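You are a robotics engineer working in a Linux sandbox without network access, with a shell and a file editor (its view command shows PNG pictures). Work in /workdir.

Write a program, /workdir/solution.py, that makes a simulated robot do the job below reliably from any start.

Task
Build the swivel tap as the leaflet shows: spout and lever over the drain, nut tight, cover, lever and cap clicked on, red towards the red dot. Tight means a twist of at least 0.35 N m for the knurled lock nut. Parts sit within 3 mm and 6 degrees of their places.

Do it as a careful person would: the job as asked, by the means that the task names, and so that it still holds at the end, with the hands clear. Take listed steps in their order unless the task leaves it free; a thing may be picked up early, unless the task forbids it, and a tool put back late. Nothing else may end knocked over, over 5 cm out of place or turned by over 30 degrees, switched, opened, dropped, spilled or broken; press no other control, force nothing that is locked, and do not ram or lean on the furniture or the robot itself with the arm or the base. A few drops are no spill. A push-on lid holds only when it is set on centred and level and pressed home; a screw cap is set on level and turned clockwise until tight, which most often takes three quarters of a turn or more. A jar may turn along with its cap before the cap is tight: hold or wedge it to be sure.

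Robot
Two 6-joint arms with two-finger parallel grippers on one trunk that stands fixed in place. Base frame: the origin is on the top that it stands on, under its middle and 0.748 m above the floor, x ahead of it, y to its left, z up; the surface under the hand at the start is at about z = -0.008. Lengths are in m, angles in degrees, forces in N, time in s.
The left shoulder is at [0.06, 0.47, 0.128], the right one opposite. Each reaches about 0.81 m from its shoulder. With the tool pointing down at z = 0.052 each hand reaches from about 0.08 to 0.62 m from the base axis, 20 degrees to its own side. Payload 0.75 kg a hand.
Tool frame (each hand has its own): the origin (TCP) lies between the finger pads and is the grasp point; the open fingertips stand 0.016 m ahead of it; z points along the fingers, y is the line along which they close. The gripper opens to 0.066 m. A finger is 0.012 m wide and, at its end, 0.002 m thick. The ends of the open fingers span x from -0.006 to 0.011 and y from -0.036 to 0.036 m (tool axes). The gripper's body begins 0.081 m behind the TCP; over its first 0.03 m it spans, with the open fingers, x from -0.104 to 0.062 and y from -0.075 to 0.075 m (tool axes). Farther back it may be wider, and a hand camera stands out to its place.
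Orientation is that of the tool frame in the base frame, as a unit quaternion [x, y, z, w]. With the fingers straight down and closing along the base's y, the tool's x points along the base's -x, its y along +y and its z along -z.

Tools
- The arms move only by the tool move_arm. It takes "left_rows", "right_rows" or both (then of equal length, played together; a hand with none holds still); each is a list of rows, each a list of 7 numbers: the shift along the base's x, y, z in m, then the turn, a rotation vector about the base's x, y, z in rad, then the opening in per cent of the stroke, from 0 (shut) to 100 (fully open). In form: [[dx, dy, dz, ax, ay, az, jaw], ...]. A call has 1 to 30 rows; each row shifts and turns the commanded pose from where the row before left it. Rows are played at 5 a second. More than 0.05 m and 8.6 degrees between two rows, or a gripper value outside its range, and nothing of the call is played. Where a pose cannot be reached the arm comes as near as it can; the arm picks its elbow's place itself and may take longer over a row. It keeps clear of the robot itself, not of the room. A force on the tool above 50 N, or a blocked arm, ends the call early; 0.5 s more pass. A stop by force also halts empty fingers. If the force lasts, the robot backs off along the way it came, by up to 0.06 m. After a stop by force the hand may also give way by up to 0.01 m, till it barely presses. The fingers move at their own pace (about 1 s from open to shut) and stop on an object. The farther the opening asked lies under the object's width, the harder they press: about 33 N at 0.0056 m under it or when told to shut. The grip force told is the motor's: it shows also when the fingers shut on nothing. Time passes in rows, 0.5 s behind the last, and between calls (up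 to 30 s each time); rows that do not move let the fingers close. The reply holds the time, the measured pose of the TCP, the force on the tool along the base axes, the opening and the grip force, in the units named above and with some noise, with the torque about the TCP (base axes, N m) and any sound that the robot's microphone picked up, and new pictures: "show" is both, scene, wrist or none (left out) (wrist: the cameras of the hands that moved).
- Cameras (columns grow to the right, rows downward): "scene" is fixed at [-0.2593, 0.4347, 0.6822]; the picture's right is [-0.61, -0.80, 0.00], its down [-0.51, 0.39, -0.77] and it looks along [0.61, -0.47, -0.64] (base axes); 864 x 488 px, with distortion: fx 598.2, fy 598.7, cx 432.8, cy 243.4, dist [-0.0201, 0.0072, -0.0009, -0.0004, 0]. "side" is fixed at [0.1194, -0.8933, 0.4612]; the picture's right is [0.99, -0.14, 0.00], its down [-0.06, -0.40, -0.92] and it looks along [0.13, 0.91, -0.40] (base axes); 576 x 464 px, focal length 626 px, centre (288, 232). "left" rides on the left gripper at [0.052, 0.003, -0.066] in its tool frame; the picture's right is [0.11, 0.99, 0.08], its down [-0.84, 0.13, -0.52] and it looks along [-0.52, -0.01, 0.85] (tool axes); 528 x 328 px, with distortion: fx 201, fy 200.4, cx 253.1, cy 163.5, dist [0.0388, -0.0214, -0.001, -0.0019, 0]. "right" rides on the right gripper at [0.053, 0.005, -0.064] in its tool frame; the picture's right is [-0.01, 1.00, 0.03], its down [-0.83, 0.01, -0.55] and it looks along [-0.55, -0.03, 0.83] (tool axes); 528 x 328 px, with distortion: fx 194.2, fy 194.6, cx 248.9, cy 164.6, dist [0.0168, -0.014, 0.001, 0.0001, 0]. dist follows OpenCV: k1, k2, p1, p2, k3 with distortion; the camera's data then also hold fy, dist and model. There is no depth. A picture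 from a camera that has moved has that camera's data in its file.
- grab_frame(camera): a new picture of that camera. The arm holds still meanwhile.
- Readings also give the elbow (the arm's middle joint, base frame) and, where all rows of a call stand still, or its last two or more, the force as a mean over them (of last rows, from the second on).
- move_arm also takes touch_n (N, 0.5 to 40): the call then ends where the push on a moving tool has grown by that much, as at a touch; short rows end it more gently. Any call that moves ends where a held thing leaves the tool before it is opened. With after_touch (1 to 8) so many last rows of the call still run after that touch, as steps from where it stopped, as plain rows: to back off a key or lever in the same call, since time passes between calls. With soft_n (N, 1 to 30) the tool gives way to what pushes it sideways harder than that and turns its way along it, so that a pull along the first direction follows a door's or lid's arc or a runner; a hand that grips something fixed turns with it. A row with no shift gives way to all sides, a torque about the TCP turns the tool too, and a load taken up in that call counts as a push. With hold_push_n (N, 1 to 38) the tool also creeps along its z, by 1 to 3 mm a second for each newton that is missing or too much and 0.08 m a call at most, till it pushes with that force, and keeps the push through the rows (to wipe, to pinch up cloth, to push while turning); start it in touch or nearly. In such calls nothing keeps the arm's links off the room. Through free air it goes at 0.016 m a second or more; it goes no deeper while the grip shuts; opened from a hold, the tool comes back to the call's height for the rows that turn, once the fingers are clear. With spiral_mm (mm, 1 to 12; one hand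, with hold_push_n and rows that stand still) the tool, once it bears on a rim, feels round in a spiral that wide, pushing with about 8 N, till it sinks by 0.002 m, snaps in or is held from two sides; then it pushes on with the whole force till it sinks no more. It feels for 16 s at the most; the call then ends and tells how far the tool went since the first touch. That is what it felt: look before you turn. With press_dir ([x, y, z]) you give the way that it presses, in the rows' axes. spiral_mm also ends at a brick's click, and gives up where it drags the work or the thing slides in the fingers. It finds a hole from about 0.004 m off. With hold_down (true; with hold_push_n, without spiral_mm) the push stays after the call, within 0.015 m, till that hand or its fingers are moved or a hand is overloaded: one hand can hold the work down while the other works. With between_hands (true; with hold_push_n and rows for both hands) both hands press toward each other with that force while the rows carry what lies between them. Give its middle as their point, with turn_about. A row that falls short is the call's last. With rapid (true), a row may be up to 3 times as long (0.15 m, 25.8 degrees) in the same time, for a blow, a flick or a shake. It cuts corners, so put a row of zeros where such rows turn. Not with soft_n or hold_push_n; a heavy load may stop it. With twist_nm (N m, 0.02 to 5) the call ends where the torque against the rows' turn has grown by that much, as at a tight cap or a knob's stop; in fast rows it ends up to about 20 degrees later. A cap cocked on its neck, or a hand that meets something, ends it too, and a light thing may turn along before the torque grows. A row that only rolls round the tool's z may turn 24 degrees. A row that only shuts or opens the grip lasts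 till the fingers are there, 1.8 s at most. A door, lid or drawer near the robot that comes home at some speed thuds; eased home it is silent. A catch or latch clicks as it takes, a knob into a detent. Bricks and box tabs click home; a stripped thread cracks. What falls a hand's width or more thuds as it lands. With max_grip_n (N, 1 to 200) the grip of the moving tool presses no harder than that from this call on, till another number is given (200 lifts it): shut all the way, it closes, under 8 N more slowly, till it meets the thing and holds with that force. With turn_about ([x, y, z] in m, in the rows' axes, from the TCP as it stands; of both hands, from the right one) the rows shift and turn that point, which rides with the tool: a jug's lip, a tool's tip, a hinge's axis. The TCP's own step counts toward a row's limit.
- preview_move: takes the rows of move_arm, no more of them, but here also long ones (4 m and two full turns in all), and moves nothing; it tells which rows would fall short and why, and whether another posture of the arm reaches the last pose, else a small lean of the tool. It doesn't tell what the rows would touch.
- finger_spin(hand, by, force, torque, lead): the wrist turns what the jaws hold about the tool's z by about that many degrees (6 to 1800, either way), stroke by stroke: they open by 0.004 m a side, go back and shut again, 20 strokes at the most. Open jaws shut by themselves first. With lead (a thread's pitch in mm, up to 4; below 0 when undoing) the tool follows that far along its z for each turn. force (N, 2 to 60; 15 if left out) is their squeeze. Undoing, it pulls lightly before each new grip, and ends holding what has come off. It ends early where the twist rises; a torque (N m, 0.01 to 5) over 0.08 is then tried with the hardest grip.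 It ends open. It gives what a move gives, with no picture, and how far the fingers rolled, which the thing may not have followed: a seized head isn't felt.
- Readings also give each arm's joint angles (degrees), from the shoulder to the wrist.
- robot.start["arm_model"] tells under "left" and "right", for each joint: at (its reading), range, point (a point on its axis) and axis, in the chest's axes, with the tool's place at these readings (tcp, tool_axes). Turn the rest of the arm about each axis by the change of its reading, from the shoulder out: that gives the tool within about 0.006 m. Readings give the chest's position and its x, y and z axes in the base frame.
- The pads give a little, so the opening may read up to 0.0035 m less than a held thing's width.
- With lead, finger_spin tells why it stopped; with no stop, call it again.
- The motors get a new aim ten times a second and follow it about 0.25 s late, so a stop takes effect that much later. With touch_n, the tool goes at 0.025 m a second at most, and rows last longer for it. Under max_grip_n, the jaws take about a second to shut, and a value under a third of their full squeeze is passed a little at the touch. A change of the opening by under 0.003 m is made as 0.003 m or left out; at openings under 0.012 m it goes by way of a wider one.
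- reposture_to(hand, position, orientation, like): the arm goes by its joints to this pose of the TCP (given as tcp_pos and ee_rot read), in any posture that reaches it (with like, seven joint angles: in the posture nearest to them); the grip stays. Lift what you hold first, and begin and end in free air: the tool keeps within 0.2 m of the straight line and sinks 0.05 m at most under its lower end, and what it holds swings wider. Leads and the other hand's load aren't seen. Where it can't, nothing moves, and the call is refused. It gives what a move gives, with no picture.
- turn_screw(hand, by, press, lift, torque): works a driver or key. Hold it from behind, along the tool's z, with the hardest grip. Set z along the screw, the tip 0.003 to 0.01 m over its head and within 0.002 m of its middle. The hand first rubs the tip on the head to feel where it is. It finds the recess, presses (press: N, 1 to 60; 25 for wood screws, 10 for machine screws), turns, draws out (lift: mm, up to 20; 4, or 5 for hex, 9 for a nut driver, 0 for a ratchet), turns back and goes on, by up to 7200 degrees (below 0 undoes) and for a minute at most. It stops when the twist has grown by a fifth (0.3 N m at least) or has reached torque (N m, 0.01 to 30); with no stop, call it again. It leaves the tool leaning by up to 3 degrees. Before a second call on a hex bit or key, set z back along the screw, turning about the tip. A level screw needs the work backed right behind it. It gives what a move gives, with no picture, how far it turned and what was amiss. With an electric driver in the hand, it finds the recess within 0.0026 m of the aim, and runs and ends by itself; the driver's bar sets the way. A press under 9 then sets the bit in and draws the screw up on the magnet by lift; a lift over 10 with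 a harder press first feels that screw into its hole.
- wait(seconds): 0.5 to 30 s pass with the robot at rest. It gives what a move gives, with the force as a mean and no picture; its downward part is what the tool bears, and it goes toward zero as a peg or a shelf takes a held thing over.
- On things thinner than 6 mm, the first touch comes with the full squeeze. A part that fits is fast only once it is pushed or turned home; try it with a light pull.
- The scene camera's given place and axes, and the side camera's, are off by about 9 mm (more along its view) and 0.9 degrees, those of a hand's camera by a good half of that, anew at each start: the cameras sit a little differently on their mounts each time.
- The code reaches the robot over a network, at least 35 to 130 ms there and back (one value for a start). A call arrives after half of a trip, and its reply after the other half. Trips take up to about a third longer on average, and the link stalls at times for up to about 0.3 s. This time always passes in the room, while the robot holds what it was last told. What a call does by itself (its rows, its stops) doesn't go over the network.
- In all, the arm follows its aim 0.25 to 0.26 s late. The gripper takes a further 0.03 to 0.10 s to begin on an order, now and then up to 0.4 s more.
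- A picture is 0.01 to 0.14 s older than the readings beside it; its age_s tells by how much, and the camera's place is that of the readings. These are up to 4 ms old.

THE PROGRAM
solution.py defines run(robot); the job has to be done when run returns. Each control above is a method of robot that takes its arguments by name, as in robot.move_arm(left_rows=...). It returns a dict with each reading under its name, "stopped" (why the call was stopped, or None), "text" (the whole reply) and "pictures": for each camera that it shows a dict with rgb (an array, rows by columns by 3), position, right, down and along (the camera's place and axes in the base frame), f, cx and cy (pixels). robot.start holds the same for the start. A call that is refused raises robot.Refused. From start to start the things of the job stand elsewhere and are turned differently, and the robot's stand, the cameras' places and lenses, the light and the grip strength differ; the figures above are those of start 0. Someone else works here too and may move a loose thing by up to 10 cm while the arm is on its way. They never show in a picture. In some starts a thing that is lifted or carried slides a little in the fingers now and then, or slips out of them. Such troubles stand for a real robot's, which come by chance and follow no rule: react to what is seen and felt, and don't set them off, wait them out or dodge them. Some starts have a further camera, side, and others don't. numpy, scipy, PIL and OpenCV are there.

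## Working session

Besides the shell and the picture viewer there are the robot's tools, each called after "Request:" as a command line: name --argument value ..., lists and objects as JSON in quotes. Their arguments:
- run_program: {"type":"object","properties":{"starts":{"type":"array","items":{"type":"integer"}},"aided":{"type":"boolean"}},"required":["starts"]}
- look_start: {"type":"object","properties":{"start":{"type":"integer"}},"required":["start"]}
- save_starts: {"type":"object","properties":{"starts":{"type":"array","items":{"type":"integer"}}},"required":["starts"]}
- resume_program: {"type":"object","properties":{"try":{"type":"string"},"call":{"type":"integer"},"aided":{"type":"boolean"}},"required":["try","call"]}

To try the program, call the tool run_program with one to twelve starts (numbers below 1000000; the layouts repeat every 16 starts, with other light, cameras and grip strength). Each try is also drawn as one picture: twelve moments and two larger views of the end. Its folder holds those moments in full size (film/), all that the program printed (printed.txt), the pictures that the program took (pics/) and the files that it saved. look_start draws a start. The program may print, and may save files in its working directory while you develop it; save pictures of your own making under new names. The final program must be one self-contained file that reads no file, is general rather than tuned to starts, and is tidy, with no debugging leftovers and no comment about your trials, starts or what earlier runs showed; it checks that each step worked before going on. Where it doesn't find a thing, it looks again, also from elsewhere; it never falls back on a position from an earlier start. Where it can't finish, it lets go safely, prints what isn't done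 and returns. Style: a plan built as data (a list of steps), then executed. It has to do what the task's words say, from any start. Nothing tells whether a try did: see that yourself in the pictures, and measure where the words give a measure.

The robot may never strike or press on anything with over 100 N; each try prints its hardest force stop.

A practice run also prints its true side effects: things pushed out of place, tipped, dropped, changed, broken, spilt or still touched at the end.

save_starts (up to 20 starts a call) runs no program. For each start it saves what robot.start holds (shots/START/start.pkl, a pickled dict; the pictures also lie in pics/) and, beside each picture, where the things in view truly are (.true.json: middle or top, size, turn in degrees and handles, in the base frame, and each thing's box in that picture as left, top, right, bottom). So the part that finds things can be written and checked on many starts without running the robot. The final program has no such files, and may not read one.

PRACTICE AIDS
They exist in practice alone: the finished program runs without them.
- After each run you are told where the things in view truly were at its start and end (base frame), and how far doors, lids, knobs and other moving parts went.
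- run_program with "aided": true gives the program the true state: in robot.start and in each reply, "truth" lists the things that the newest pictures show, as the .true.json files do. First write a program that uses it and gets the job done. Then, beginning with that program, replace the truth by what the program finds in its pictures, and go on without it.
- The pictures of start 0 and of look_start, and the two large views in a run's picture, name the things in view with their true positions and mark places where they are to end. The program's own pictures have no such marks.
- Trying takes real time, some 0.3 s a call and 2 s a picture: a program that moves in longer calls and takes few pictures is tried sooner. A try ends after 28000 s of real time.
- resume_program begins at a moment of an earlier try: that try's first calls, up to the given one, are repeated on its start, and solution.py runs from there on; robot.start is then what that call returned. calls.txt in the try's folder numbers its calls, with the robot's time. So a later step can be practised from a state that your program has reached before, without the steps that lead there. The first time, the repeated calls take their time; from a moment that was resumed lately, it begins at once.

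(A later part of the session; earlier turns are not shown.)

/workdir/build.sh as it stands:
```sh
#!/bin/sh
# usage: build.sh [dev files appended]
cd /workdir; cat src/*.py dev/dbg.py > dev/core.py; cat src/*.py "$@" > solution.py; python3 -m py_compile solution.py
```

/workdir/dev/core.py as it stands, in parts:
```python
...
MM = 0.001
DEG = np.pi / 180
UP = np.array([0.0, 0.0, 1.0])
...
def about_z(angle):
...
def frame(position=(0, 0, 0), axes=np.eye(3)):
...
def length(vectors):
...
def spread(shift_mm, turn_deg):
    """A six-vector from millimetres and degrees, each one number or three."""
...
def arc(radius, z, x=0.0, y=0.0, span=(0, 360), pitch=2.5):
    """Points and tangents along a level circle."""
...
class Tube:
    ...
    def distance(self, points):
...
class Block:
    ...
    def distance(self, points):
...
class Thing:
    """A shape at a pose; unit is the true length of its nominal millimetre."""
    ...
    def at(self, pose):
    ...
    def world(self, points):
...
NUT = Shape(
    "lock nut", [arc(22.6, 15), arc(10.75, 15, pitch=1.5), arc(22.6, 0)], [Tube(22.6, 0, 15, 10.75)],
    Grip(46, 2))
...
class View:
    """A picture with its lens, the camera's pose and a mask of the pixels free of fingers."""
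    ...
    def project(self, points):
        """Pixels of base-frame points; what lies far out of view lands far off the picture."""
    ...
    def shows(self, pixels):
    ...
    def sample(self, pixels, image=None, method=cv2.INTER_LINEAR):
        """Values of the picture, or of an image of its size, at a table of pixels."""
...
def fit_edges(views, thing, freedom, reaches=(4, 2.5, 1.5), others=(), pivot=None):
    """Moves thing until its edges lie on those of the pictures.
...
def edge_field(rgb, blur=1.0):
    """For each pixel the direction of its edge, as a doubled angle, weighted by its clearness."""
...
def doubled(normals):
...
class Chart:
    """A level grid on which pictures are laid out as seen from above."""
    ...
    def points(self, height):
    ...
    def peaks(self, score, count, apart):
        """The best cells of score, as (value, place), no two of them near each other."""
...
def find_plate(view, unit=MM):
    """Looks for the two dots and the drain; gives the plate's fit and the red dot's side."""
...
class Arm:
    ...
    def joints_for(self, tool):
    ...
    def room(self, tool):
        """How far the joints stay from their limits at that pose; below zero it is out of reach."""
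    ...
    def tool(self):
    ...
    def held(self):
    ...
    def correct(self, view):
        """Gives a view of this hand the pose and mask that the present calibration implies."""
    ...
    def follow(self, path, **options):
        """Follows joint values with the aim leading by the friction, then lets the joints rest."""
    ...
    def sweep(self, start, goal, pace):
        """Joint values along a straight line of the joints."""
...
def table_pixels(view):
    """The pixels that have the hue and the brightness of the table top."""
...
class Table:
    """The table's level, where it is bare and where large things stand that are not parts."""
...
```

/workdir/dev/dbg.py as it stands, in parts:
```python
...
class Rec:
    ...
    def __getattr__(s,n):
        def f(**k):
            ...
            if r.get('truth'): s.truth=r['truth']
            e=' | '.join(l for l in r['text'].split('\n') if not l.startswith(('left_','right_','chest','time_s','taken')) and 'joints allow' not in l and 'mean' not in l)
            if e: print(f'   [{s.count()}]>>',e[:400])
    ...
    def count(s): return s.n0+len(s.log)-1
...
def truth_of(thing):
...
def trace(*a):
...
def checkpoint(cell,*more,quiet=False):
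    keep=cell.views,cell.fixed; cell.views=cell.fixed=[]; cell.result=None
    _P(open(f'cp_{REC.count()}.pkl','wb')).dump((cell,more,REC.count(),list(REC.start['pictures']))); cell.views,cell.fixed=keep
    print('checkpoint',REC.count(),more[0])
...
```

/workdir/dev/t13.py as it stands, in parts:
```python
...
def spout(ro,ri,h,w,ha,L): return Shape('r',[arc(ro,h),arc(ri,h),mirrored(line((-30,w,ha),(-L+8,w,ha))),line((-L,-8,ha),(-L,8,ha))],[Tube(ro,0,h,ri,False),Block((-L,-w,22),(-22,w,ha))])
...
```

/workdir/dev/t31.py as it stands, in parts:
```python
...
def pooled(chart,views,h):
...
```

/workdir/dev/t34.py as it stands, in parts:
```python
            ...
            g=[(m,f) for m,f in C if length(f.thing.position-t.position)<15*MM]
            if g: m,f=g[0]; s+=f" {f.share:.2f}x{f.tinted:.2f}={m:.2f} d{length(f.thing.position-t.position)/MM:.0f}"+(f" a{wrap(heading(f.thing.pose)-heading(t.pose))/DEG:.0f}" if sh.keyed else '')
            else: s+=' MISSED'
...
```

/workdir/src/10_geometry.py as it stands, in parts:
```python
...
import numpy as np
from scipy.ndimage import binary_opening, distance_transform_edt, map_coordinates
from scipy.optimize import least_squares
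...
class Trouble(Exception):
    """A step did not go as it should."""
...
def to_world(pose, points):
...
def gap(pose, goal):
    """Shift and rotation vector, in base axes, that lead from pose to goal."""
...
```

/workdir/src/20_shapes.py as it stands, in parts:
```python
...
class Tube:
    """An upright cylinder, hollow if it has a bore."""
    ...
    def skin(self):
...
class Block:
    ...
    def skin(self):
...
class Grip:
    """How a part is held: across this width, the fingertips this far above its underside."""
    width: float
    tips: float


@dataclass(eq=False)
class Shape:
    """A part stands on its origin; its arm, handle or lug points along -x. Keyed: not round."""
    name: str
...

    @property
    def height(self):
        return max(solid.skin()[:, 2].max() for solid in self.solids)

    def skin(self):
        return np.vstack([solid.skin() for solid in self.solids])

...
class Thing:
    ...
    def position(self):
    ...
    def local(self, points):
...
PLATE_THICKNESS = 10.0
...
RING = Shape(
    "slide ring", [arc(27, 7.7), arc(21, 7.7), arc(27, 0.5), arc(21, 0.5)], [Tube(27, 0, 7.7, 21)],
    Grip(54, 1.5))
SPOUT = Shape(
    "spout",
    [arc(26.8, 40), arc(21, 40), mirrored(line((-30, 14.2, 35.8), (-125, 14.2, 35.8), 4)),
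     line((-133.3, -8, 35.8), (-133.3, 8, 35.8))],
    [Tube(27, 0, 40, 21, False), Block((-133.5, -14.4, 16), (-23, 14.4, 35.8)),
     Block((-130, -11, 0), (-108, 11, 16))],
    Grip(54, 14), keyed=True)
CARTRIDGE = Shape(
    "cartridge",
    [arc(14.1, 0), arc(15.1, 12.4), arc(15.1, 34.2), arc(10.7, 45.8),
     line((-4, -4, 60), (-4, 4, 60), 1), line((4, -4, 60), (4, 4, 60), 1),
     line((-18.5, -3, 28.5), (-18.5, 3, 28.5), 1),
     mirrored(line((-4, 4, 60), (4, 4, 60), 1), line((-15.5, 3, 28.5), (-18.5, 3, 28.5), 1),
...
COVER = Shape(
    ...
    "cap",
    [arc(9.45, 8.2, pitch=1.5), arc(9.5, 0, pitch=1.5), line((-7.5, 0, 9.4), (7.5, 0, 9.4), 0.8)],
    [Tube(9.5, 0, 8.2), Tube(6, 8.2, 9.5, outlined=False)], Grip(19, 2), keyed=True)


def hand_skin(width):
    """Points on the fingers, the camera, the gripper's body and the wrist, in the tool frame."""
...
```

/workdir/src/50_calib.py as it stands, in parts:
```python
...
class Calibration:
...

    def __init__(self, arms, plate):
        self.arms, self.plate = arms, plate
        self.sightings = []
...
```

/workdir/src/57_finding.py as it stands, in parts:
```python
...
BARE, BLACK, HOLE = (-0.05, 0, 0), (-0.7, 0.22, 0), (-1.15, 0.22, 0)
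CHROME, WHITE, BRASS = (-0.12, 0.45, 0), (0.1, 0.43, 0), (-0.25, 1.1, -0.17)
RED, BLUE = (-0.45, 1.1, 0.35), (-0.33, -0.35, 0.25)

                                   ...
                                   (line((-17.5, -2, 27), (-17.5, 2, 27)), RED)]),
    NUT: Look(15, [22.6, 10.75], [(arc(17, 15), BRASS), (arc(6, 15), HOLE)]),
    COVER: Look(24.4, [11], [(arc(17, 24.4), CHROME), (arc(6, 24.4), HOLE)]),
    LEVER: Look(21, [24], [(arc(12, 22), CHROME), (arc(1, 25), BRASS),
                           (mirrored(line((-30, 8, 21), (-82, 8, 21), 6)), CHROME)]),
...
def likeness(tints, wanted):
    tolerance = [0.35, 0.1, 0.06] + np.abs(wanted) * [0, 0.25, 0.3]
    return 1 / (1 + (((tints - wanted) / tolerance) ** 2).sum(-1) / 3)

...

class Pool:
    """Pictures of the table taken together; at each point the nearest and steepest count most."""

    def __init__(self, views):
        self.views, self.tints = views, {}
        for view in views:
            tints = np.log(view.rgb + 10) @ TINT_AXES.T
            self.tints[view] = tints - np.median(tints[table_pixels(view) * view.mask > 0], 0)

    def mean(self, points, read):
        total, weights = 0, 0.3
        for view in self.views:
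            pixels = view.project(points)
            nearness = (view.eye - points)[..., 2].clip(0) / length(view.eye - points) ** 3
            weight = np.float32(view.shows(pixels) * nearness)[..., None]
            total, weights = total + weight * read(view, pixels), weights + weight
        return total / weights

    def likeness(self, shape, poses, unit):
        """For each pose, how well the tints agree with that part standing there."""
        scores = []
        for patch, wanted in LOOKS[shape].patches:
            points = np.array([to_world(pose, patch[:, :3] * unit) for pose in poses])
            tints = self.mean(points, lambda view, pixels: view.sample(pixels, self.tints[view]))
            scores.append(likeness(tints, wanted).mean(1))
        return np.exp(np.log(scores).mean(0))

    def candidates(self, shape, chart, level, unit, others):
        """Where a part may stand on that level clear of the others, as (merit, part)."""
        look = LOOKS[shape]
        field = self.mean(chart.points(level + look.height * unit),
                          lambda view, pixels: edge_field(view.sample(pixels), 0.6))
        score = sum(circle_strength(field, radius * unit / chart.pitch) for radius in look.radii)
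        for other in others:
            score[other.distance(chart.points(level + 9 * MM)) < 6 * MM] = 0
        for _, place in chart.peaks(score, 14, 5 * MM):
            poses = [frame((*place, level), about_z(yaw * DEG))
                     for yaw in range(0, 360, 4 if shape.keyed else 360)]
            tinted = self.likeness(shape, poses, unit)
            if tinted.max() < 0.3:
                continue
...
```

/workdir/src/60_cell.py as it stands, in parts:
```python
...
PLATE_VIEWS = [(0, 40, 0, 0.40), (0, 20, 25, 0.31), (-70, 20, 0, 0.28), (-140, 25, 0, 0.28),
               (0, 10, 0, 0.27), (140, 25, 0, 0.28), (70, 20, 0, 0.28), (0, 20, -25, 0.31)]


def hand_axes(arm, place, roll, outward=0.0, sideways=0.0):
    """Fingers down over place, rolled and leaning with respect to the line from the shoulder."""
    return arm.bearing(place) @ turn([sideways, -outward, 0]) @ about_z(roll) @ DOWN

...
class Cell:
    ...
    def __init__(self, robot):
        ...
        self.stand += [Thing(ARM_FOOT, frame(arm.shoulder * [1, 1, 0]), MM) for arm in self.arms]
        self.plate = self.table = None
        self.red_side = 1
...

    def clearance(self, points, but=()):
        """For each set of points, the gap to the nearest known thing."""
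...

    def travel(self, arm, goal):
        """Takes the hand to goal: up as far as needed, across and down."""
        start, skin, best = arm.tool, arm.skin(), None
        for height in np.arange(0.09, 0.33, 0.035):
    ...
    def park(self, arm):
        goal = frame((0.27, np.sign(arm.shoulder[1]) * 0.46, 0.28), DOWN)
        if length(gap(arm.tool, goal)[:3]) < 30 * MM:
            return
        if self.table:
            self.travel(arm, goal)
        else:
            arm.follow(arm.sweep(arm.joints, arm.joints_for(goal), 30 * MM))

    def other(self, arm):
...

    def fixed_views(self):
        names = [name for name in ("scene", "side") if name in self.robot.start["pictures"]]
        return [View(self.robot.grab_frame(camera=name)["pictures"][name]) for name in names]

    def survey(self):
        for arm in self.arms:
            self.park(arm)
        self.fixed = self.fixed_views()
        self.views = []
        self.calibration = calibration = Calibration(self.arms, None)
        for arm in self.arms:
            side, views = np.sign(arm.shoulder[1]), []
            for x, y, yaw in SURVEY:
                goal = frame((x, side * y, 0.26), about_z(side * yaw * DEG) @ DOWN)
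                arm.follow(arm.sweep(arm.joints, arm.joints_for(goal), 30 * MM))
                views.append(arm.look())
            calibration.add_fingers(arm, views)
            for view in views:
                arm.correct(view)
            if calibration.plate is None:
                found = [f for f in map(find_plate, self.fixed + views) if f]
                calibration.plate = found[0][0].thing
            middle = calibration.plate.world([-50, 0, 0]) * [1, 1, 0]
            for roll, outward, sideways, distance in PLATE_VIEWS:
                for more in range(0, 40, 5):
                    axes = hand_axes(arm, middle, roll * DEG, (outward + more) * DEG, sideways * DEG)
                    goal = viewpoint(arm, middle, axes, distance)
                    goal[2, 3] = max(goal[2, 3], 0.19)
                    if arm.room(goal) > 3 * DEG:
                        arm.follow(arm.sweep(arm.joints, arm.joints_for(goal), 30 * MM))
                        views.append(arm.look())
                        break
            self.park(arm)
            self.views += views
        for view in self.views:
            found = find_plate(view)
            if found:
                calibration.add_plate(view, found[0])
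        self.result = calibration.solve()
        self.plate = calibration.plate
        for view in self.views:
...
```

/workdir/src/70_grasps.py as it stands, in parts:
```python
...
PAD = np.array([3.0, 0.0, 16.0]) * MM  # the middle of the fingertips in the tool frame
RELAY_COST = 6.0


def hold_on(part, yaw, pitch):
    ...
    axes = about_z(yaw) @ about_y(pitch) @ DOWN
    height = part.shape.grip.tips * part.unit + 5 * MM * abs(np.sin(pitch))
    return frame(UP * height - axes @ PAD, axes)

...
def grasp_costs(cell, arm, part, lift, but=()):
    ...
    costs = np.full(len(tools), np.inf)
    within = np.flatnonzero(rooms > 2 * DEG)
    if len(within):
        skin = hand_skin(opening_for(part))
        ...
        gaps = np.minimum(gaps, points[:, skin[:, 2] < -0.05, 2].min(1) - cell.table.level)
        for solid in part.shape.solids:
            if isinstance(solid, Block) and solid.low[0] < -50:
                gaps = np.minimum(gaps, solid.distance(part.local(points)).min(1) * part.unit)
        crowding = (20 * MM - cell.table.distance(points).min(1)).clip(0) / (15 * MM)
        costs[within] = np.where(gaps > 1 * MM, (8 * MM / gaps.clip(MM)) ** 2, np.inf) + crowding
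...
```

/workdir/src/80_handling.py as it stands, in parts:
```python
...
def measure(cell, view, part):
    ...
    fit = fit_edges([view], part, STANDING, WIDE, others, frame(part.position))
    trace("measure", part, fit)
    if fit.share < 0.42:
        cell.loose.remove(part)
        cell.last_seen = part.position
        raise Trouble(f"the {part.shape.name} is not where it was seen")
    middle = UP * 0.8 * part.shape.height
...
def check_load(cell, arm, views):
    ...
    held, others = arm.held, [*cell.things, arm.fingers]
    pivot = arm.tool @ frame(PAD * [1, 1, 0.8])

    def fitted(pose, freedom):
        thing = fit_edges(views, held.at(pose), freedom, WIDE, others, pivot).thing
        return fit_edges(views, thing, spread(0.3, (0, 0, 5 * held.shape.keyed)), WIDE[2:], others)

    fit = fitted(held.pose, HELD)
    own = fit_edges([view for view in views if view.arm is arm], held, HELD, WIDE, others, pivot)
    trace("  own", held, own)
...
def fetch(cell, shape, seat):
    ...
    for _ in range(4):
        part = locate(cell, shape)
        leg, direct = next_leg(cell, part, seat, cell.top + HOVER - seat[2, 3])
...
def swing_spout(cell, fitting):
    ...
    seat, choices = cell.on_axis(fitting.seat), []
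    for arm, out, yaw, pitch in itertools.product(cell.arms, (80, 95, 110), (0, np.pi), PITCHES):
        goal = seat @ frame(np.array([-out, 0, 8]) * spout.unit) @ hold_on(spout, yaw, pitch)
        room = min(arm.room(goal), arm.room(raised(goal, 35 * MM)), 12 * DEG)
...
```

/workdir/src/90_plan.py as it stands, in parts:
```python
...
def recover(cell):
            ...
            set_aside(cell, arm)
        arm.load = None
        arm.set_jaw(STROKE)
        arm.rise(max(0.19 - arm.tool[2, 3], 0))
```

```bash
cd /workdir && python3 - <<'E'
s=open('src/57_finding.py').read()
s=s.replace('''    NUT: Look(15, [22.6, 10.75], [(arc(17, 15), BRASS), (arc(6, 15), HOLE)]),''','''    NUT: Look(15, [22.6, 10.75], [(arc(17, 15), BRASS), (arc(6, 15), BRASS_HOLE)]),''')
s=s.replace('''RED, BLUE = (-0.45, 1.1, 0.35), (-0.33, -0.35, 0.25)''','''RED, BLUE, BRASS_HOLE = (-0.4, 1.0, 0.3), (-0.3, -0.3, 0.25), (-1.15, 0.55, -0.07)''').replace('(-0.25, 1.1, -0.17)','(-0.25, 1.05, -0.17)')
s=s.replace('LEVER: Look(21, [24],','LEVER: Look(22, [22.9],')
s=s.replace('''    return 1 / (1 + (((tints - wanted) / tolerance) ** 2).sum(-1) / 3)''','''    misses = (tints.clip([-1.3, -0.35, -0.2], [0.3, 1.1, 0.35]) - wanted) / tolerance
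    return 1 / (1 + (misses ** 2).sum(-1) / 3)''')
s=s[:s.index('class Pool')]+'''class Pool:
    """Pictures of the table taken together; at each point the nearest and steepest count most."""

    def __init__(self, views):
        self.views, self.tints = views, {}
        self.fields = {view: edge_field(view.rgb) for view in views}
        for view in views:
            tints = np.log(view.rgb + 10) @ TINT_AXES.T
            self.tints[view] = tints - np.median(tints[table_pixels(view) * view.mask > 0], 0)

    def nearest(self, place):
        seeing = [view for view in self.views if view.shows(view.project(place))]
        return sorted(seeing, key=lambda view: length(view.eye - place))[:6]

    def tint_match(self, views, part, turns):
        """For each turn of the part, how well the tints agree with its look."""
        matches = []
        for patch, wanted in LOOKS[part.shape].patches:
            tints = pooled(views, part.world(patch[:, :3] @ turns),
                           lambda view, pixels: view.sample(pixels, self.tints[view]))
            matches.append(likeness(tints, wanted).mean(1))
        return np.exp(np.log(matches).mean(0))

    def edge_match(self, views, part, turns):
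        """For each turn of the part, how well the pictures' edges run along its own."""
        edges = np.vstack(part.shape.edges)
        onward = part.world((edges[:, :3] + 0.1 * edges[:, 3:]) @ turns)

        def agreement(view, pixels):
            along = view.project(onward) - pixels
            along /= length(along)[..., None] + 1e-12
            return -(view.sample(pixels, self.fields[view]) * doubled(along)).sum(2, keepdims=True)

        return pooled(views, part.world(edges[:, :3] @ turns), agreement).mean((1, 2))

    def candidates(self, shape, chart, level, unit, others):
        """Where a part may stand on that level clear of the others, as (merit, part)."""
        look = LOOKS[shape]
        field = pooled(self.views, chart.points(level + look.height * unit),
                       lambda view, pixels: edge_field(view.sample(pixels), 0.6))
        score = sum(circle_strength(field, radius * unit / chart.pitch) for radius in look.radii)
        for other in others:
            score[other.distance(chart.points(level + 7 * MM)) < 6 * MM] = 0
        turns = np.array([about_z(yaw * DEG) for yaw in range(0, 360, 2 if shape.keyed else 360)])
        for _, place in chart.peaks(score, 30, 5 * MM):
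            part = Thing(shape, frame((*place, level)), unit)
            views = self.nearest(part.world(UP * look.height))
            tinted = self.tint_match(views, part, turns) if views else np.zeros(1)
            if tinted.max() > 0.3:
                best = (tinted + 2 * self.edge_match(views, part, turns)).argmax()
                fit = fit_edges(views, part.at(frame(part.position, turns[best].T)),
                                spread((3, 3, 0), (0, 0, 4)), (3, 2, 1.5), others)
                fit.tinted = self.tint_match(views, fit.thing, turns[:1])[0]
                yield fit.share * fit.tinted, fit


'''
s=s.replace('''class Pool:''','''def pooled(views, points, read):
    """The mean of what is read from each view at a table of points."""
    total, weights = 0, 0.3
    for view in views:
        pixels = view.project(points)
        nearness = (view.eye - points)[..., 2].clip(0) / length(view.eye - points) ** 3
        weight = np.float32(view.shows(pixels) * nearness)[..., None]
        total, weights = total + weight * read(view, pixels), weights + weight
    return total / weights


class Pool:''')
open('src/57_finding.py','w').write(s)
E
./build.sh; cd dev; sed -i 's/\[:2\])$/[:3])/; s/{f.share:.2f}x{f.tinted:.2f}=//' t34.py; python3 t34.py all > /tmp/a.txt & python3 t34.py few > /tmp/b.txt;  python3 t34.py six > /tmp/c.txt; wait; cat /tmp/a.txt; echo; cat /tmp/b.txt; echo; cat /tmp/c.txt
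```

```text
0 ring .67 d7 .79 d6 /.27|pout .52 d0 a1 /.16|idge .55 d0 a-2 /.15| nut .50 d0 /.19|over .70 d0 /.21|ever .56 d0 a-0 /.15|cap .65 d1 a-3 /.00 20
1 ring .53 d0 .57 d0 /.00|pout .72 d0 a0 /.16|idge .61 d0 a-1 /.14| nut .54 d0 /.14|over .43 d0 /.19|ever .37 d0 a-0 /.15|cap .72 d0 a-0 /.00 19
2 ring .74 d0 .62 d1 /.00|pout .62 d0 a0 /.18|idge .68 d0 a1 /.12| nut .54 d0 /.00|over .54 d1 /.12|ever .45 d0 a-0 /.17|cap .58 d0 a1 /.00 20
3 ring .72 d0 .79 d0 /.00|pout .67 d0 a-0 /.21|idge .71 d0 a-0 /.19| nut .61 d0 /.22|over .73 d0 /.20|ever .68 d0 a1 /.21|cap .60 d0 a-0 /.00 19
4 ring .57 d0 .76 d0 /.00|pout .71 d0 a-0 /.23|idge .62 d0 a-1 /.18| nut .54 d0 /.18|over .61 d0 /.22|ever .59 d0 a-0 /.15|cap .54 d1 a6 /.00 18
5 ring .66 d0 .72 d0 /.00|pout .52 d0 a2 /.12|idge .64 d0 a-1 /.14| nut .72 d0 /.20|over .55 d0 /.24|ever .60 d0 a0 /.18|cap .79 d0 a-1 /.00 20
6 ring .60 d1 .42 d2 /.00|pout .52 d0 a0 /.12|idge .59 d0 a-1 /.16| nut .63 d0 /.20|over .70 d0 /.15|ever .63 d0 a-0 /.15|cap .48 d1 a1 /.00 18
7 ring .72 d0 .58 d0 /.00|pout .46 d0 a0 /.13|idge .51 d0 a1 /.16| nut .46 d0 /.20|over .53 d0 /.12|ever .45 d1 a-0 /.13|cap .45 d0 a-0 /.00 17
8 ring .74 d0 .77 d0 /.00|pout .70 d0 a-0 /.22|idge .42 d0 a0 /.16| nut .65 d0 /.21|over .65 d0 /.20|ever .66 d0 a-0 /.19|cap .59 d0 a0 /.12 18
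9 ring .52 d1 .58 d0 /.00|pout .44 d0 a-1 /.17|idge .45 d0 a1 /.12| nut .53 d0 /.16|over .34 d1 /.17|ever .39 d0 a-0 /.14|cap .57 d0 a0 /.00 18
12 ring .69 d0 .65 d0 /.00|pout .50 d0 a0 /.09|idge .49 d0 a-2 /.13| nut .52 d0 /.22|over .56 d0 /.13|ever .38 d0 a0 /.15|cap .41 d0 a-2 /.00 18
13 ring .75 d0 .64 d1 /.00|pout .43 d1 a-1 /.14|idge .47 d0 a0 /.12| nut .62 d0 /.15|over .37 d0 /.12|ever .45 d0 a-0 /.17|cap .66 d0 a-0 /.00 18
15 ring .78 d0 .69 d0 /.00|pout .49 d0 a0 /.14|idge .66 d0 a1 /.16| nut .52 d1 /.19|over .61 d1 /.18|ever .46 d0 a0 /.15|cap .30 d0 a-1 /.00 18
26 ring .76 d0 .54 d0 /.14|pout .66 d0 a-0 /.22|idge .61 d0 a-1 /.17| nut .33 d1 /.17|over .65 d1 /.20|ever .48 d0 a-1 /.14|cap .56 d0 a0 /.00 19
27 ring .67 d0 .68 d0 /.00|pout .56 d0 a-1 /.15|idge .55 d0 a-1 /.16| nut .56 d0 /.15|over .62 d0 /.15|ever .53 d0 a-0 /.13|cap .53 d1 a0 /.00 19
30 ring .56 d0 .54 d1 /.00|pout .43 d0 a-1 /.13|idge .43 d0 a-1 /.11| nut .48 d0 /.12|over .41 d0 /.16|ever .45 d0 a-0 /.12|cap .52 d0 a3 /.00 18
11 ring .69 d0 .68 d0 /.00|pout .63 d0 a0 /.12|idge .52 d0 a-1 /.16| nut .57 d0 /.15|over .62 d0 /.19|ever .53 d1 a-2 /.16|cap .50 d1 a2 /.00 19
14 ring .50 d0 .69 d0 /.00|pout .53 d0 a-0 /.14|idge .46 d0 a-1 /.12| nut .65 d0 /.18|over .49 d0 /.14|ever .36 d0 a1 /.15|cap .46 d0 a-0 /.11 18
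10 ring .84 d0 .73 d0 /.00|pout .48 d0 a-1 /.18|idge .63 d0 a2 /.16| nut .44 d0 /.19|over .53 d1 /.16|ever .41 d0 a-0 /.13|cap .65 d0 a-0 /.00 18

0 ring .77 d7 /.22|pout .43 d1 a2 /.26|idge .48 d1 a-2 /.16| nut .47 d0 /.21|over .70 d1 /.23|ever .56 d0 a0 /.29|cap .73 d2 a-6 /.00 5
1 ring .53 d1 /.17|pout .71 d0 a0 /.24|idge .59 d0 a-1 /.17| nut .36 d0 /.16|over .52 d1 /.15|ever .36 d0 a0 /.19|cap .59 d0 a-0 /.00 6
2 ring .71 d0 /.20|pout .63 d0 a-0 /.11|idge .67 d0 a0 /.13| nut .45 d0 /.15|over .56 d1 /.11|ever .54 d0 a-0 /.17|cap .70 d0 a-1 /.00 6
3 ring .65 d0 /.19|pout .64 d0 a1 /.23|idge .71 d0 a0 /.00| nut .61 d0 /.10|over .72 d0 /.16|ever .67 d0 a0 /.15|cap .70 d0 a-2 /.00 5
4 ring .53 d1 /.15|pout .63 d0 a-1 /.28|idge .67 d0 a-1 /.18| nut .48 d0 /.10|over .52 d0 /.15|ever .60 d0 a0 /.23|cap .48 d1 a2 /.00 6
5 ring .63 d1 /.13|pout .53 d1 a1 /.19|idge .62 d0 a-0 /.18| nut .52 d0 /.00|over .53 d0 /.14|ever .63 d0 a0 /.25|cap .78 d0 a1 /.00 6
6 ring .69 d1 /.00|pout .57 d2 a0 /.15|idge .53 d0 a-1 /.11| nut .55 d1 /.09|over .65 d1 /.14|ever .53 d0 a-0 /.09|cap .49 d2 a2 /.00 6
7 ring .74 d1 /.12|pout .48 d0 a0 /.14|idge .52 d0 a2 /.11| nut .38 d0 /.00|over .46 d0 /.14|ever .42 d0 a0 /.17|cap .57 d1 a-3 /.00 6
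8 ring .70 d0 /.00|pout .70 d0 a-1 /.15|idge .40 d0 a-0 /.24| nut .48 d0 /.00|over .60 d1 /.14|ever .66 d1 a-1 /.23|cap .38 d1 a2 /.00 5
9 ring .52 d1 /.15|pout .38 d0 a-1 /.17|idge .47 d0 a2 /.20| nut .54 d0 /.21|over .32 d1 /.15|ever .42 d1 a0 /.21|cap .62 d0 a1 /.00 6
12 ring .68 d0 /.00|pout .49 d0 a0 /.15|idge .52 d0 a-2 /.12| nut .42 d1 /.00|over .52 d1 /.23|ever .40 d0 a0 /.15|cap .58 d0 a2 /.00 5
13 ring .73 d1 /.19|pout .45 d1 a-1 /.20|idge .45 d0 a0 /.10| nut .48 d0 /.21|over .31 d1 /.08|ever .47 d1 a-1 /.12|cap .66 d0 a1 /.00 6
15 ring .76 d0 /.19|pout .49 d0 a0 /.15|idge .62 d0 a1 /.13| nut .53 d2 /.22|over .62 d0 /.11|ever .61 d1 a2 /.29|cap .43 d0 a-2 /.00 5
26 ring .78 d1 /.11|pout .61 d1 a-0 /.20|idge .63 d0 a-1 /.16| nut .31 d1 /.18|over .52 d1 /.18|ever .50 d1 a-1 /.28|cap .55 d0 a-1 /.19 5
27 ring .63 d0 /.14|pout .63 d0 a1 /.16|idge .56 d0 a-1 /.14| nut .49 d0 /.00|over .61 d0 /.14|ever .56 d0 a-0 /.27|cap .67 d1 a2 /.18 5
30 ring .61 d1 /.10|pout .54 d0 a-1 /.11|idge .44 d0 a0 /.13| nut .44 d0 /.13|over .38 d0 /.22|ever .47 d0 a-1 /.19|cap .61 d1 a5 /.10 6
11 ring .66 d1 /.12|pout .56 d0 a0 /.16|idge .52 d0 a-1 /.11| nut .60 d1 /.10|over .58 d0 /.18|ever .59 d1 a-2 /.28|cap .63 d1 a-0 /.00 5
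14 ring .64 d2 /.20|pout .62 d0 a0 /.12|idge .45 d0 a-2 /.15| nut .62 d0 /.21|over .44 d0 /.12|ever .34 d0 a-0 /.18|cap .54 d0 a4 /.13 6
10 ring .77 d0 /.12|pout .45 d0 a-1 /.14|idge .62 d0 a0 /.11| nut .44 d1 /.22|over .47 d1 /.20|ever .35 d2 a-1 /.25|cap .69 d0 a-1 /.15 5

0 ring .80 d6 .75 d5 /.27|pout .54 d1 a0 /.11|idge .64 d0 a-1 /.14| nut .46 d0 /.19|over .64 d0 /.21|ever .57 d1 a-0 /.14|cap .69 d2 a-5 /.00 15
1 ring .64 d1 .57 d1 /.00|pout .60 d0 a-0 /.16|idge .60 d1 a1 /.15| nut .54 d0 /.14|over .45 d0 /.17|ever .44 d1 a-1 /.13|cap .68 d1 a2 /.00 13
2 ring .68 d0 .57 d2 /.00|pout .58 d0 a-0 /.10|idge .56 d0 a0 /.13| nut .56 d0 /.23|over .49 d1 /.23|ever .56 d1 a-0 /.12|cap .65 d0 a1 /.00 13
3 ring .77 d0 .69 d0 /.00|pout .68 d0 a0 /.21|idge .67 d0 a-2 /.16| nut .78 d1 /.25|over .72 d0 /.19|ever .63 d1 a0 /.23|cap .71 d0 a0 /.00 13
4 ring .69 d1 .79 d0 /.00|pout .71 d0 a-0 /.18|idge .47 d0 a7 /.19| nut .60 d1 /.21|over .71 d1 /.21|ever .60 d1 a0 /.18|cap .65 d1 a9 /.00 12
5 ring .66 d1 .45 d0 /.00|pout .49 d0 a1 /.13|idge .64 d0 a-1 /.15| nut .61 d0 /.21|over .59 d0 /.28|ever .71 d1 a-1 /.16|cap .59 d0 a-1 /.00 14
6 ring .61 d1 .51 d1 /.00|pout .55 d1 a1 /.13|idge .46 d1 a5 /.16| nut .53 d0 /.20|over .68 d1 /.26|ever .53 d1 a-0 /.15|cap .53 d0 a12 /.00 15
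7 ring .64 d2 .53 d1 /.00|pout .47 d0 a0 /.13|idge .39 d1 a2 /.13| nut .52 d1 /.20|over .52 d0 /.17|ever .41 d0 a-0 /.13|cap .48 d1 a-2 /.00 12
8 ring .74 d0 .74 d0 /.00|pout .72 d0 a0 /.24|idge .48 d0 a-3 /.16| nut .81 d1 /.23|over .64 d1 /.21|ever .68 d1 a-0 /.25|cap .70 d1 a-0 /.13 14
9 ring .59 d1 .72 d1 /.00|pout .40 d0 a1 /.19|idge .43 d0 a1 /.11| nut .76 d0 /.19|over .47 d1 /.25|ever MISSED /.16|cap .61 d0 a1 /.00 14
12 ring .62 d0 .68 d1 /.00|pout .44 d0 a0 /.11|idge .50 d0 a-1 /.15| nut .62 d0 /.22|over .54 d0 /.17|ever .46 d2 a-0 /.16|cap .51 d0 a1 /.00 13
13 ring .60 d1 .69 d1 /.00|pout .47 d1 a-1 /.14|idge .43 d0 a1 /.12| nut .45 d0 /.19|over .32 d1 /.16|ever .45 d1 a-0 /.16|cap .57 d1 a1 /.00 13
15 ring .73 d0 .72 d0 /.00|pout .46 d1 a0 /.15|idge .50 d0 a-2 /.14| nut .56 d2 /.18|over .58 d1 /.20|ever .59 d1 a1 /.15|cap MISSED /.00 13
26 ring .78 d1 .69 d0 /.00|pout .65 d0 a-0 /.19|idge .61 d0 a-2 /.15| nut .48 d1 /.20|over .68 d0 /.18|ever .55 d1 a-1 /.16|cap .61 d1 a0 /.00 14
27 ring .67 d0 .73 d0 /.12|pout .55 d0 a-0 /.13|idge .51 d0 a2 /.14| nut .62 d0 /.21|over .65 d1 /.20|ever .58 d1 a-0 /.14|cap .59 d1 a0 /.00 14
30 ring .56 d0 .59 d1 /.00|pout .43 d0 a-1 /.09|idge .41 d0 a-1 /.12| nut .53 d0 /.14|over .51 d0 /.16|ever .37 d1 a1 /.15|cap .55 d1 a5 /.13 14
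11 ring .68 d0 .71 d0 /.00|pout .54 d0 a-1 /.14|idge .46 d0 a2 /.16| nut .64 d0 /.16|over .63 d0 /.19|ever MISSED /.16|cap .62 d1 a3 /.00 13
14 ring .53 d1 .59 d1 /.00|pout .50 d0 a0 /.14|idge .40 d0 a-0 /.12| nut .69 d0 /.21|over .55 d1 /.20|ever .43 d1 a1 /.15|cap .52 d0 a3 /.00 14
10 ring .81 d0 .72 d0 /.00|pout .55 d0 a-0 /.16|idge .51 d0 a-1 /.12| nut .60 d0 /.23|over .59 d0 /.16|ever .45 d1 a-0 /.15|cap .64 d1 a2 /.00 13
```

```bash
cd /workdir && grep -n -A42 "== spout" runs/032_start2/printed.txt | cut -c1-170 | tail -44; grep -h ">>" runs/032_start*/printed.txt | sed 's/\[[0-9]*\]//; s/[-0-9.]\+/N/g' | cut -c1-200 | sort | uniq -c | sort -rn | head -20
```

```text
50:[111] == spout left 1.97 True -10
51-[115] measure spout [-0.3 -0.7 -1.4 | -0.0 0.0 -2.1] 0.88/130 lean 0.0 true-est [-3.  2.  3.] yaw 2 tilt 0
52-[117] measure spout [-0.2 -0.5 -0.8 | 0.0 0.0 -0.2] 0.87/130 lean 0.0 true-est [-3.  1.  3.] yaw 2 tilt 0
53-[120] closed [0.4 0.3 0.7 | -0.2 0.1 0.0] l w50.0 g31 F[ 0.  0. -1.]
54-[122]   own spout [-0.1 -0.7 -0.2 | 0.1 0.0 0.1] 0.78/108 lean 0.7 true-est [-3.  1.  2.] yaw 2 tilt 1
55-[122] load spout [-0.1 -0.8 -0.2 | 0.1 0.0 1.0] 0.85/108 lean 0.7 true-est [-3.  1.  2.] yaw 1 tilt 1 l w50.0 g31 F[-1.  0. -2.]
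56-[124] posts 17 0.294
57-[126] tap left plate [0.7 -0.0 -1.1 | -0.0 -0.0 -0.0] 0.95/60 lean 0.0 
58-[127] tap right plate [0.9 0.5 -0.5 | -0.0 0.0 0.0] 0.97/92 lean 0.0 
59-[127]   own spout [-0.2 0.1 0.2 | -0.0 -0.0 0.1] 0.84/108 lean 0.5 true-est [-4.  2. -2.] yaw 0 tilt 1
60-[127] load spout [-0.1 0.1 0.0 | 0.0 -0.2 0.5] 0.77/183 lean 0.6 true-est [-4.  2. -2.] yaw 0 tilt 1 l w50.0 g31 F[ 3. -7.  1.]
61-checkpoint 127 1
62-[130] over [-1.3 2.8 4.0 | -6.5 -4.0 0.1] l w50.0 g31 F[ 1. -3. -2.]
63-[131] touch [-0.6 1.2 -1.5 | -7.3 -4.4 -0.1] l w50.0 g31 F[ 5. -9.  3.]
64-[132] slid [0.0 -1.6 0.5 | -7.4 -4.3 -0.1] l w50.0 g31 F[-5.  8. -0.]
65-[133] level [0.6 -2.1 -4.1 | -0.6 0.1 -0.5] l w50.0 g31 F[-8. 13. -4.]
66-[134] in [-0.5 0.9 -10.4 | 0.1 0.2 -0.1] l w50.0 g31 F[  6. -11.   1.]
67-[135] down 1.5 0 [-0.1 0.1 38.9 | -0.0 0.0 -0.2] l w50.0 g31 F[ 5. -9.  0.]
68-[136] down 1 0 [-0.4 -0.1 34.5 | -0.1 0.2 -0.0] l w50.0 g31 F[ 4. -7.  1.]
69-[137] down 1.31 0 [-0.0 0.2 28.7 | -0.2 0.1 -0.2] l w50.0 g31 F[ 4. -8.  0.]
70-[138] down 1 0 [0.1 0.2 23.9 | -0.3 -0.1 -0.3] l w50.0 g31 F[ 4. -8.  0.]
71-[139] down 1.1 0 [0.2 0.2 20.0 | -0.4 -0.1 -0.2] l w50.0 g31 F[ 4. -7.  0.]
72-[140] down 1.65 0 [-0.1 -0.2 15.5 | -0.5 -0.2 -0.1] l w50.0 g31 F[ 3. -6.  1.]
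73-[141] down 1.9 0 [0.2 -0.1 12.5 | -0.6 -0.2 -0.1] l w50.0 g31 F[ 2. -2. -0.]
74-[142] down 2.87 0 [0.4 -0.2 10.8 | -0.6 -0.3 0.1] l w50.0 g31 F[ 2. -3.  2.]
75-[143] down 4.55 0 [0.2 -0.3 8.4 | -0.5 -0.1 -0.2] l w50.0 g32 F[ 2. -4.  3.]
76-[144] down 5.81 0 [0.1 -0.1 2.8 | -0.4 -0.1 -0.2] l w50.0 g31 F[ 1. -4.  1.]
77-[145] down 5 0 [-0.3 -0.1 0.5 | -0.2 -0.1 -0.0] l w50.0 g30 F[ 4. -7.  7.]
78-[146] down 5 0 [-0.3 -0.0 0.5 | -0.2 -0.1 -0.2] l w50.0 g31 F[ 4. -6.  5.]
79-[148] tap left plate [-0.3 -0.3 0.8 | 0.0 0.0 -0.0] 0.89/93 lean 0.0 
80-[149] tap right plate [-0.1 -0.3 0.3 | 0.0 0.0 0.0] 1.00/21 lean 0.0 
81-[149]   own spout [-0.5 0.2 0.3 | 0.0 0.0 0.0] 0.72/60 lean 0.3 true-est [-3.  2. -2.] yaw 0 tilt 1
82-[149] load spout [0.1 -0.0 -0.5 | -0.1 -0.0 0.4] 0.65/110 lean 0.4 true-est [-3.  2. -1.] yaw -0 tilt 1 l w50.0 g31 F[ 2. -3.  0.]
83-[149] home? [0.4 0.0 -0.9 | -0.4 -0.1 0.2] False
84-DONE slide the spout on, over the drain 151 229
85-   TRUE slide ring [351. -21.  35.] z 37.2 yaw -46 tilt 0
86-   TRUE chrome spout [351.4 -20.9  39. ] z 41.4 yaw 0 tilt 2
87-checkpoint 152 2
88-[152] == slide ring left 1.59 True -10
89-[156] measure slide ring [0.6 -1.4 2.0 | -0.0 -0.0 -0.0] 0.91/182 lean 0.0 true-est [-3.  1. -0.] yaw -0 tilt 0
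90-[158] measure slide ring [1.2 -0.1 1.8 | -0.0 -0.0 -0.0] 0.87/182 lean 0.0 true-est [-3.  1. -0.] yaw 0 tilt 0
91-[162] closed [-0.3 -0.4 1.5 | -0.1 -0.0 -0.2] l w51.0 g31 F[-1.  2.  6.]
92-[164]   own slide ring [0.4 -0.2 2.1 | 0.0 -0.0 0.0] 0.90/162 lean 0.2 true-est [-2.  1. -1.] yaw 0 tilt 0
     23    >> stops so far: N
      3    >> heard: snap
      1    >> stops so far: N | stopped in row N (right hand): the arm was blocked (hand on something outside); the commanded pose is now the measured one
```

```bash
cd /workdir && python3 - <<'E'
import re
def sub(f,a,b,n=1):
    s=open(f).read(); assert s.count(a)>=1,(f,a); open(f,'w').write(s.replace(a,b) if n==0 else s.replace(a,b,n))
f='src/57_finding.py'
sub(f,'''        for _, place in chart.peaks(score, 30, 5 * MM):''','''        score[score < maximum_filter(score, 3)] = 0
        for _, place in chart.peaks(score, 24, 5 * MM):''')
sub(f,'''                fit.tinted = self.tint_match(views, fit.thing, turns[:1])[0]
                yield fit.share * fit.tinted, fit
''','''                yield fit.share * self.tint_match(views, fit.thing, turns[:1])[0], fit.thing


def turned_to_red(views, cap):
    """The cap, turned so that its red half is where the pictures show red."""
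    ring = arc(5, 9.4, pitch=0.8)[:, :3]
    tints = pooled(views, cap.world(ring)[None], lambda view, pixels: np.log(view.sample(pixels) + 10))
    x, y, _ = (tints[0] @ TINT_AXES[1]) @ ring
    return cap.at(cap.pose @ frame(axes=about_z(np.arctan2(-x, y))))
''')
sub('src/10_geometry.py','distance_transform_edt, map_coordinates','distance_transform_edt, map_coordinates, maximum_filter')
f='src/20_shapes.py'
sub(f,'''    """How a part is held: across this width, the fingertips this far above its underside."""
    width: float
    tips: float
''','''    """How a part is held: across this width, the fingertips this far above its underside.

    A heavy arm is held by its flat sides, so far out from the axis that the part balances.
    """
    width: float
    tips: float
    out: float = 0.0
''')
sub(f,'Grip(54, 14), keyed','Grip(28.8, 17, out=46), keyed')
sub(f,'''def hand_skin(''','''def hand_skin(''')
sub(f,'''Grip(19, 2), keyed=True)
''','''Grip(19, 2), keyed=True)
KIT = [RING, RING, NUT, COVER, SPOUT, CARTRIDGE, CAP, LEVER]
''')
f='src/70_grasps.py'
sub(f,'''    height = part.shape.grip.tips * part.unit + 5 * MM * abs(np.sin(pitch))
    return frame(UP * height - axes @ PAD, axes)''','''    tips = np.array([-part.shape.grip.out, 0, part.shape.grip.tips]) * part.unit
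    return frame(tips + UP * 5 * MM * abs(np.sin(pitch)) - axes @ PAD, axes)''')
sub(f,'''        for solid in part.shape.solids:
            if isinstance(solid, Block) and solid.low[0] < -50:
                gaps = np.minimum(gaps, solid.distance(part.local(points)).min(1) * part.unit)
''','''        if part.shape in UNGRIPPED:
            own = UNGRIPPED[part.shape].distance(part.local(points))
            gaps = np.minimum(gaps, own.min(1) * part.unit)
''')
sub(f,'''    within = np.flatnonzero(rooms > 2 * DEG)
''','''    aslant = np.repeat(np.abs(np.sin(YAWS)) > 0.1, len(PITCHES)) & (part.shape.grip.out > 0)
    within = np.flatnonzero((rooms > 2 * DEG) & ~aslant)
''')
sub(f,'''RELAY_COST = 6.0
''','''RELAY_COST = 6.0
UNGRIPPED = {SPOUT: Tube(31, 0, 40), LEVER: LEVER.solids[-1]}  # what the open fingers keep off
''')
f='src/80_handling.py'
sub(f,'''        goal = seat @ frame(np.array([-out, 0, 8]) * spout.unit)''','''        goal = seat @ frame(np.array([-out, 0, 5]) * spout.unit)''')
sub(f,'(80, 95, 110)','(34, 49, 64)')
sub(f,'''    trace("measure", part, fit)
    if fit.share < 0.42:
        cell.loose.remove(part)
        cell.last_seen = part.position
''','''    if part.shape is CAP:
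        fit = fit_edges([view], turned_to_red([view], fit.thing), STANDING, WIDE[2:], others)
    trace("measure", part, fit)
    if fit.share < 0.45:
        cell.loose.remove(part)
        cell.lost_at = part.position
''')
sub(f,'''        return fit_edges(views, thing, spread(0.3,''','''        thing = turned_to_red(own_views, thing) if held.shape is CAP else thing
        return fit_edges(views, thing, spread(0.3,''')
sub(f,'''    own = fit_edges([view for view in views if view.arm is arm], held''','''    own = fit_edges(own_views, held''')
sub(f,'''    pivot = arm.tool @ frame(PAD * [1, 1, 0.8])
''','''    pivot = arm.tool @ frame(PAD * [1, 1, 0.8])
    own_views = [view for view in views if view.arm is arm]
''')
sub(f,'part = locate(cell, shape)','part = cell.locate(shape)')
f='src/60_cell.py'
s=open(f).read()
s=s[:s.index('    def fixed_views')]+'''    def fixed_views(self):
        names = [name for name in ("scene", "side") if name in self.robot.start["pictures"]]
        return [View(self.robot.grab_frame(camera=name)["pictures"][name]) for name in names]

    def look_over(self, arm, stations):
        """Views of an arm's own half of the table."""
        side, views = np.sign(arm.shoulder[1]), []
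        for x, y, yaw in stations:
            self.travel(arm, frame((x, side * y, 0.26), about_z(side * yaw * DEG) @ DOWN))
            views.append(arm.look())
        return views

    def look_at(self, arm, place, angles):
        """Views of one place from several sides."""
        views = []
        for roll, outward, sideways, distance in angles:
            for more in range(0, 40, 5):
                axes = hand_axes(arm, place, roll * DEG, (outward + more) * DEG, sideways * DEG)
                goal = viewpoint(arm, place, axes, distance)
                goal[2, 3] = max(goal[2, 3], 0.19)
                if arm.room(goal) > 3 * DEG and self.is_free(to_world(goal, arm.skin())):
                    self.travel(arm, goal)
                    views.append(arm.look())
                    break
        return views

    def survey(self):
        """Finds the plate, calibrates the arms on it and finds the parts."""
        for arm in self.arms:
            self.park(arm)
        fixed, views = self.fixed_views(), []
        calibration = Calibration(self.arms)
        for arm in self.arms:
            own = self.look_over(arm, SURVEY)
            calibration.add_fingers(arm, own)
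            for view in own:
                arm.correct(view)
            if not calibration.plate:
                calibration.plate = next((found[0].thing for found in map(find_plate, fixed + own) if found), None)
            if not calibration.plate:
                raise Trouble("the plate with the tap's body is not in view")
            views += own + self.look_at(arm, calibration.plate.world([-50, 0, 0]) * [1, 1, 0], PLATE_VIEWS)
            self.park(arm)
        sides = []
        for view in views:
            if found := find_plate(view):
                calibration.add_plate(view, found[0])
                sides.append(found[1])
        calibration.solve()
        self.plate, self.red_side = calibration.plate, np.sign(sum(sides))
        for view in views:
            view.arm.correct(view)
        self.take_stock(views, WHOLE_TABLE)
        self.table = Table(views, self.level, self.things)

    def take_stock(self, views, area):
        """Adds those parts of the kit that are missing and show in the views."""
        pool, chart = Pool(views), Chart(*area, 2 * MM)
        for least, shape in itertools.product((0.35, 0.25), KIT):
            if [thing.shape for thing in self.things].count(shape) < KIT.count(shape):
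                found = pool.candidates(shape, chart, self.level, self.plate.unit,
                                        self.things + self.stand)
                merit, part = max(found, key=lambda each: each[0], default=(0, None))
                trace("stock", shape.name, float(merit), part and truth_of(part))
                if merit > least:
                    self.loose.append(part)

    def locate(self, shape):
        """A loose part of that shape. What has gone astray is sought nearby, then everywhere."""
        if self.lost_at is not None:
            place, self.lost_at = self.lost_at * [1, 1, 0], None
            arm = min(self.arms, key=lambda arm: length(arm.tool[:3, 3] - place))
            self.park(self.other(arm))
            if views := self.look_at(arm, place, SEARCH_VIEWS):
                self.take_stock(views, (place[:2] - 0.2, place[:2] + 0.2))
        for stations in (SURVEY, SECOND_SURVEY):
            if shape not in [part.shape for part in self.loose]:
                views = []
                for arm in self.arms:
                    self.park(self.other(arm))
                    views += self.look_over(arm, stations)
                self.take_stock(views, WHOLE_TABLE)
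        for part in self.loose:
            if part.shape is shape:
                return part
        raise Trouble(f"the {shape.name} is not to be seen upright on the table")


'''
s=s.replace('''(0, 20, -25, 0.31)]
''','''(0, 20, -25, 0.31)]
SEARCH_VIEWS = [(-100, 0, 0, 0.27), (0, 0, 0, 0.27), (100, 0, 0, 0.27)]
SECOND_SURVEY = [(0.36, 0.42, -45), (0.42, 0.20, -60), (0.34, 0.08, -130), (0.20, 0.05, -40),
                 (0.22, 0.33, -150)]
WHOLE_TABLE = (-0.08, -0.62), (0.64, 0.62)
''')
s=s.replace('''        self.plate = self.table = None''','''        self.plate = self.table = self.lost_at = None''')
s=s.replace('''    def clearance(self''','''    @property
    def level(self):
        """The height of the table top."""
        return self.plate.position[2] - PLATE_THICKNESS * self.plate.unit

    def clearance(self''')
s=s.replace('''    def travel(self, arm, goal):
        """Takes the hand to goal: up as far as needed, across and down."""
''','''    def is_free(self, points):
        return not self.table or (self.clearance(points) > 20 * MM and np.maximum(
            self.table.distance(points), points[:, 2] - 0.22).min() > 0)

    def travel(self, arm, goal):
        """Takes the hand to goal: up as far as needed, across and down."""
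        if not self.table:
            return arm.follow(arm.sweep(arm.joints, arm.joints_for(goal), 30 * MM))
''')
s=s.replace('''        if length(gap(arm.tool, goal)[:3]) < 30 * MM:
            return
        if self.table:
            self.travel(arm, goal)
        else:
            arm.follow(arm.sweep(arm.joints, arm.joints_for(goal), 30 * MM))
''','''        if length(gap(arm.tool, goal)[:3]) > 30 * MM:
            self.travel(arm, goal)
''')
open(f,'w').write(s)
sub('src/50_calib.py','''    def __init__(self, arms, plate):
        self.arms, self.plate = arms, plate''','''    def __init__(self, arms):
        self.arms, self.plate = arms, None''')
f='src/90_plan.py'
sub(f,'''        arm.load = None
''','''        if arm.load:
            cell.lost_at, arm.load = arm.held.position, None
''')
sub('dev/dbg.py','''    keep=cell.views,cell.fixed; cell.views=cell.fixed=[]; cell.result=None
''','')
sub('dev/dbg.py','; cell.views,cell.fixed=keep','')
sub('dev/dbg.py',"and 'mean' not in l)","and 'mean' not in l and 'stops so far' not in l)")
E
./build.sh; cd dev; python3 t16.py
```

```text
0 [0.38 0.08] ring:l3/p0 pout:l3/p20 ring:l1/p0 idge:l7/p0  nut:r9/p30 over:r8/p30 ever:r1/p0>0.14,-0.05 ever:l1/p0 cap:r7/p30 7.0
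1 [0.37 0.07] ring:l3/p0 pout:l7/p30 ring:l1/p0 idge:l7/p0  nut:r9/p30 over:r8/p30 ever:l1/p0 cap:l1/p0 3.8
2 [ 0.35 -0.04] ring:l2/p10 pout:l2/p10 ring:l2/p10 idge:r7/p10  nut:r3/p0 over:r1/p0 ever:r1/p0 cap:r1/p0 3.6
3 [ 0.32 -0.02] ring:l4/p10 pout:l2/p0 ring:l3/p10 idge:r9/p10  nut:r4/p10 over:r2/p0 ever:r1/p0 cap:r1/p0 3.8
4 [0.4  0.05] ring:l2/p0 pout:l2/p0 ring:l1/p0 idge:l8/p10  nut:r8/p20 over:l4/p20 ever:l1/p0 cap:l1/p0 3.6
5 [0.36 0.02] ring:l2/p0 pout:l2/p0 ring:l1/p0 idge:r7/p10  nut:r4/p10 over:r2/p10 ever:r2/p10 cap:r2/p10 3.7
6 [0.37 0.11] ring:l2/p0 pout:l1/p0 ring:l1/p0 idge:l8/p10  nut:r10/p30 over:r8/p30 ever:l1/p0 cap:l1/p0 3.8
7 [0.29 0.06] ring:l2/p0 pout:l2/p0 ring:l1/p0 idge:l8/p10  nut:r4/p10 over:r2/p10 ever:r4/p20 cap:r2/p10 4.1
8 [0.29 0.05] ring:l3/p0 pout:l1/p0 ring:l1/p0 idge:r8/p10  nut:r4/p10 over:r3/p10 ever:r3/p10 cap:l2/p0 4.1
9 [0.38 0.04] ring:l2/p0 pout:l1/p0 ring:l1/p0 idge:r10/p20  nut:r6/p20 over:l2/p0 ever:l3/p0 cap:r4/p20 3.7
10 [0.36 0.01] ring:l2/p0 pout:l2/p0 ring:l1/p0 idge:r7/p10  nut:r4/p10 over:r2/p10 ever:r2/p10 cap:r1/p10 3.6
11 [0.32 0.13] ring:l2/p0 pout:l1/p0 ring:l1/p0 idge:l7/p0  nut:r9/p30 over:l2/p0 ever:r1/p0>0.19,-0.06 ever:l1/p0 cap:l3/p20 7.1
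12 [ 0.3  -0.02] ring:l2/p0 pout:r2/p0 ring:l1/p0 idge:r7/p10  nut:r3/p0 over:r2/p0 ever:l1/p10 cap:r1/p0 4.0
13 [ 0.32 -0.08] ring:r2/p0 pout:l7/p30 ring:l3/p20 idge:r8/p10  nut:r4/p0 over:r2/p0 ever:r1/p0 cap:r1/p0 3.9
14 [ 0.33 -0.03] ring:l3/p10 pout:l3/p10 ring:r1/p0 idge:r7/p0  nut:r4/p0 over:r2/p0 ever:r1/p0 cap:r1/p0 3.8
15 [0.28 0.08] ring:l3/p0 pout:r4/p20 ring:l1/p0 idge:r11/p20  nut:r6/p20 over:r4/p20 ever:l1/p0 cap:r3/p20 4.0
```

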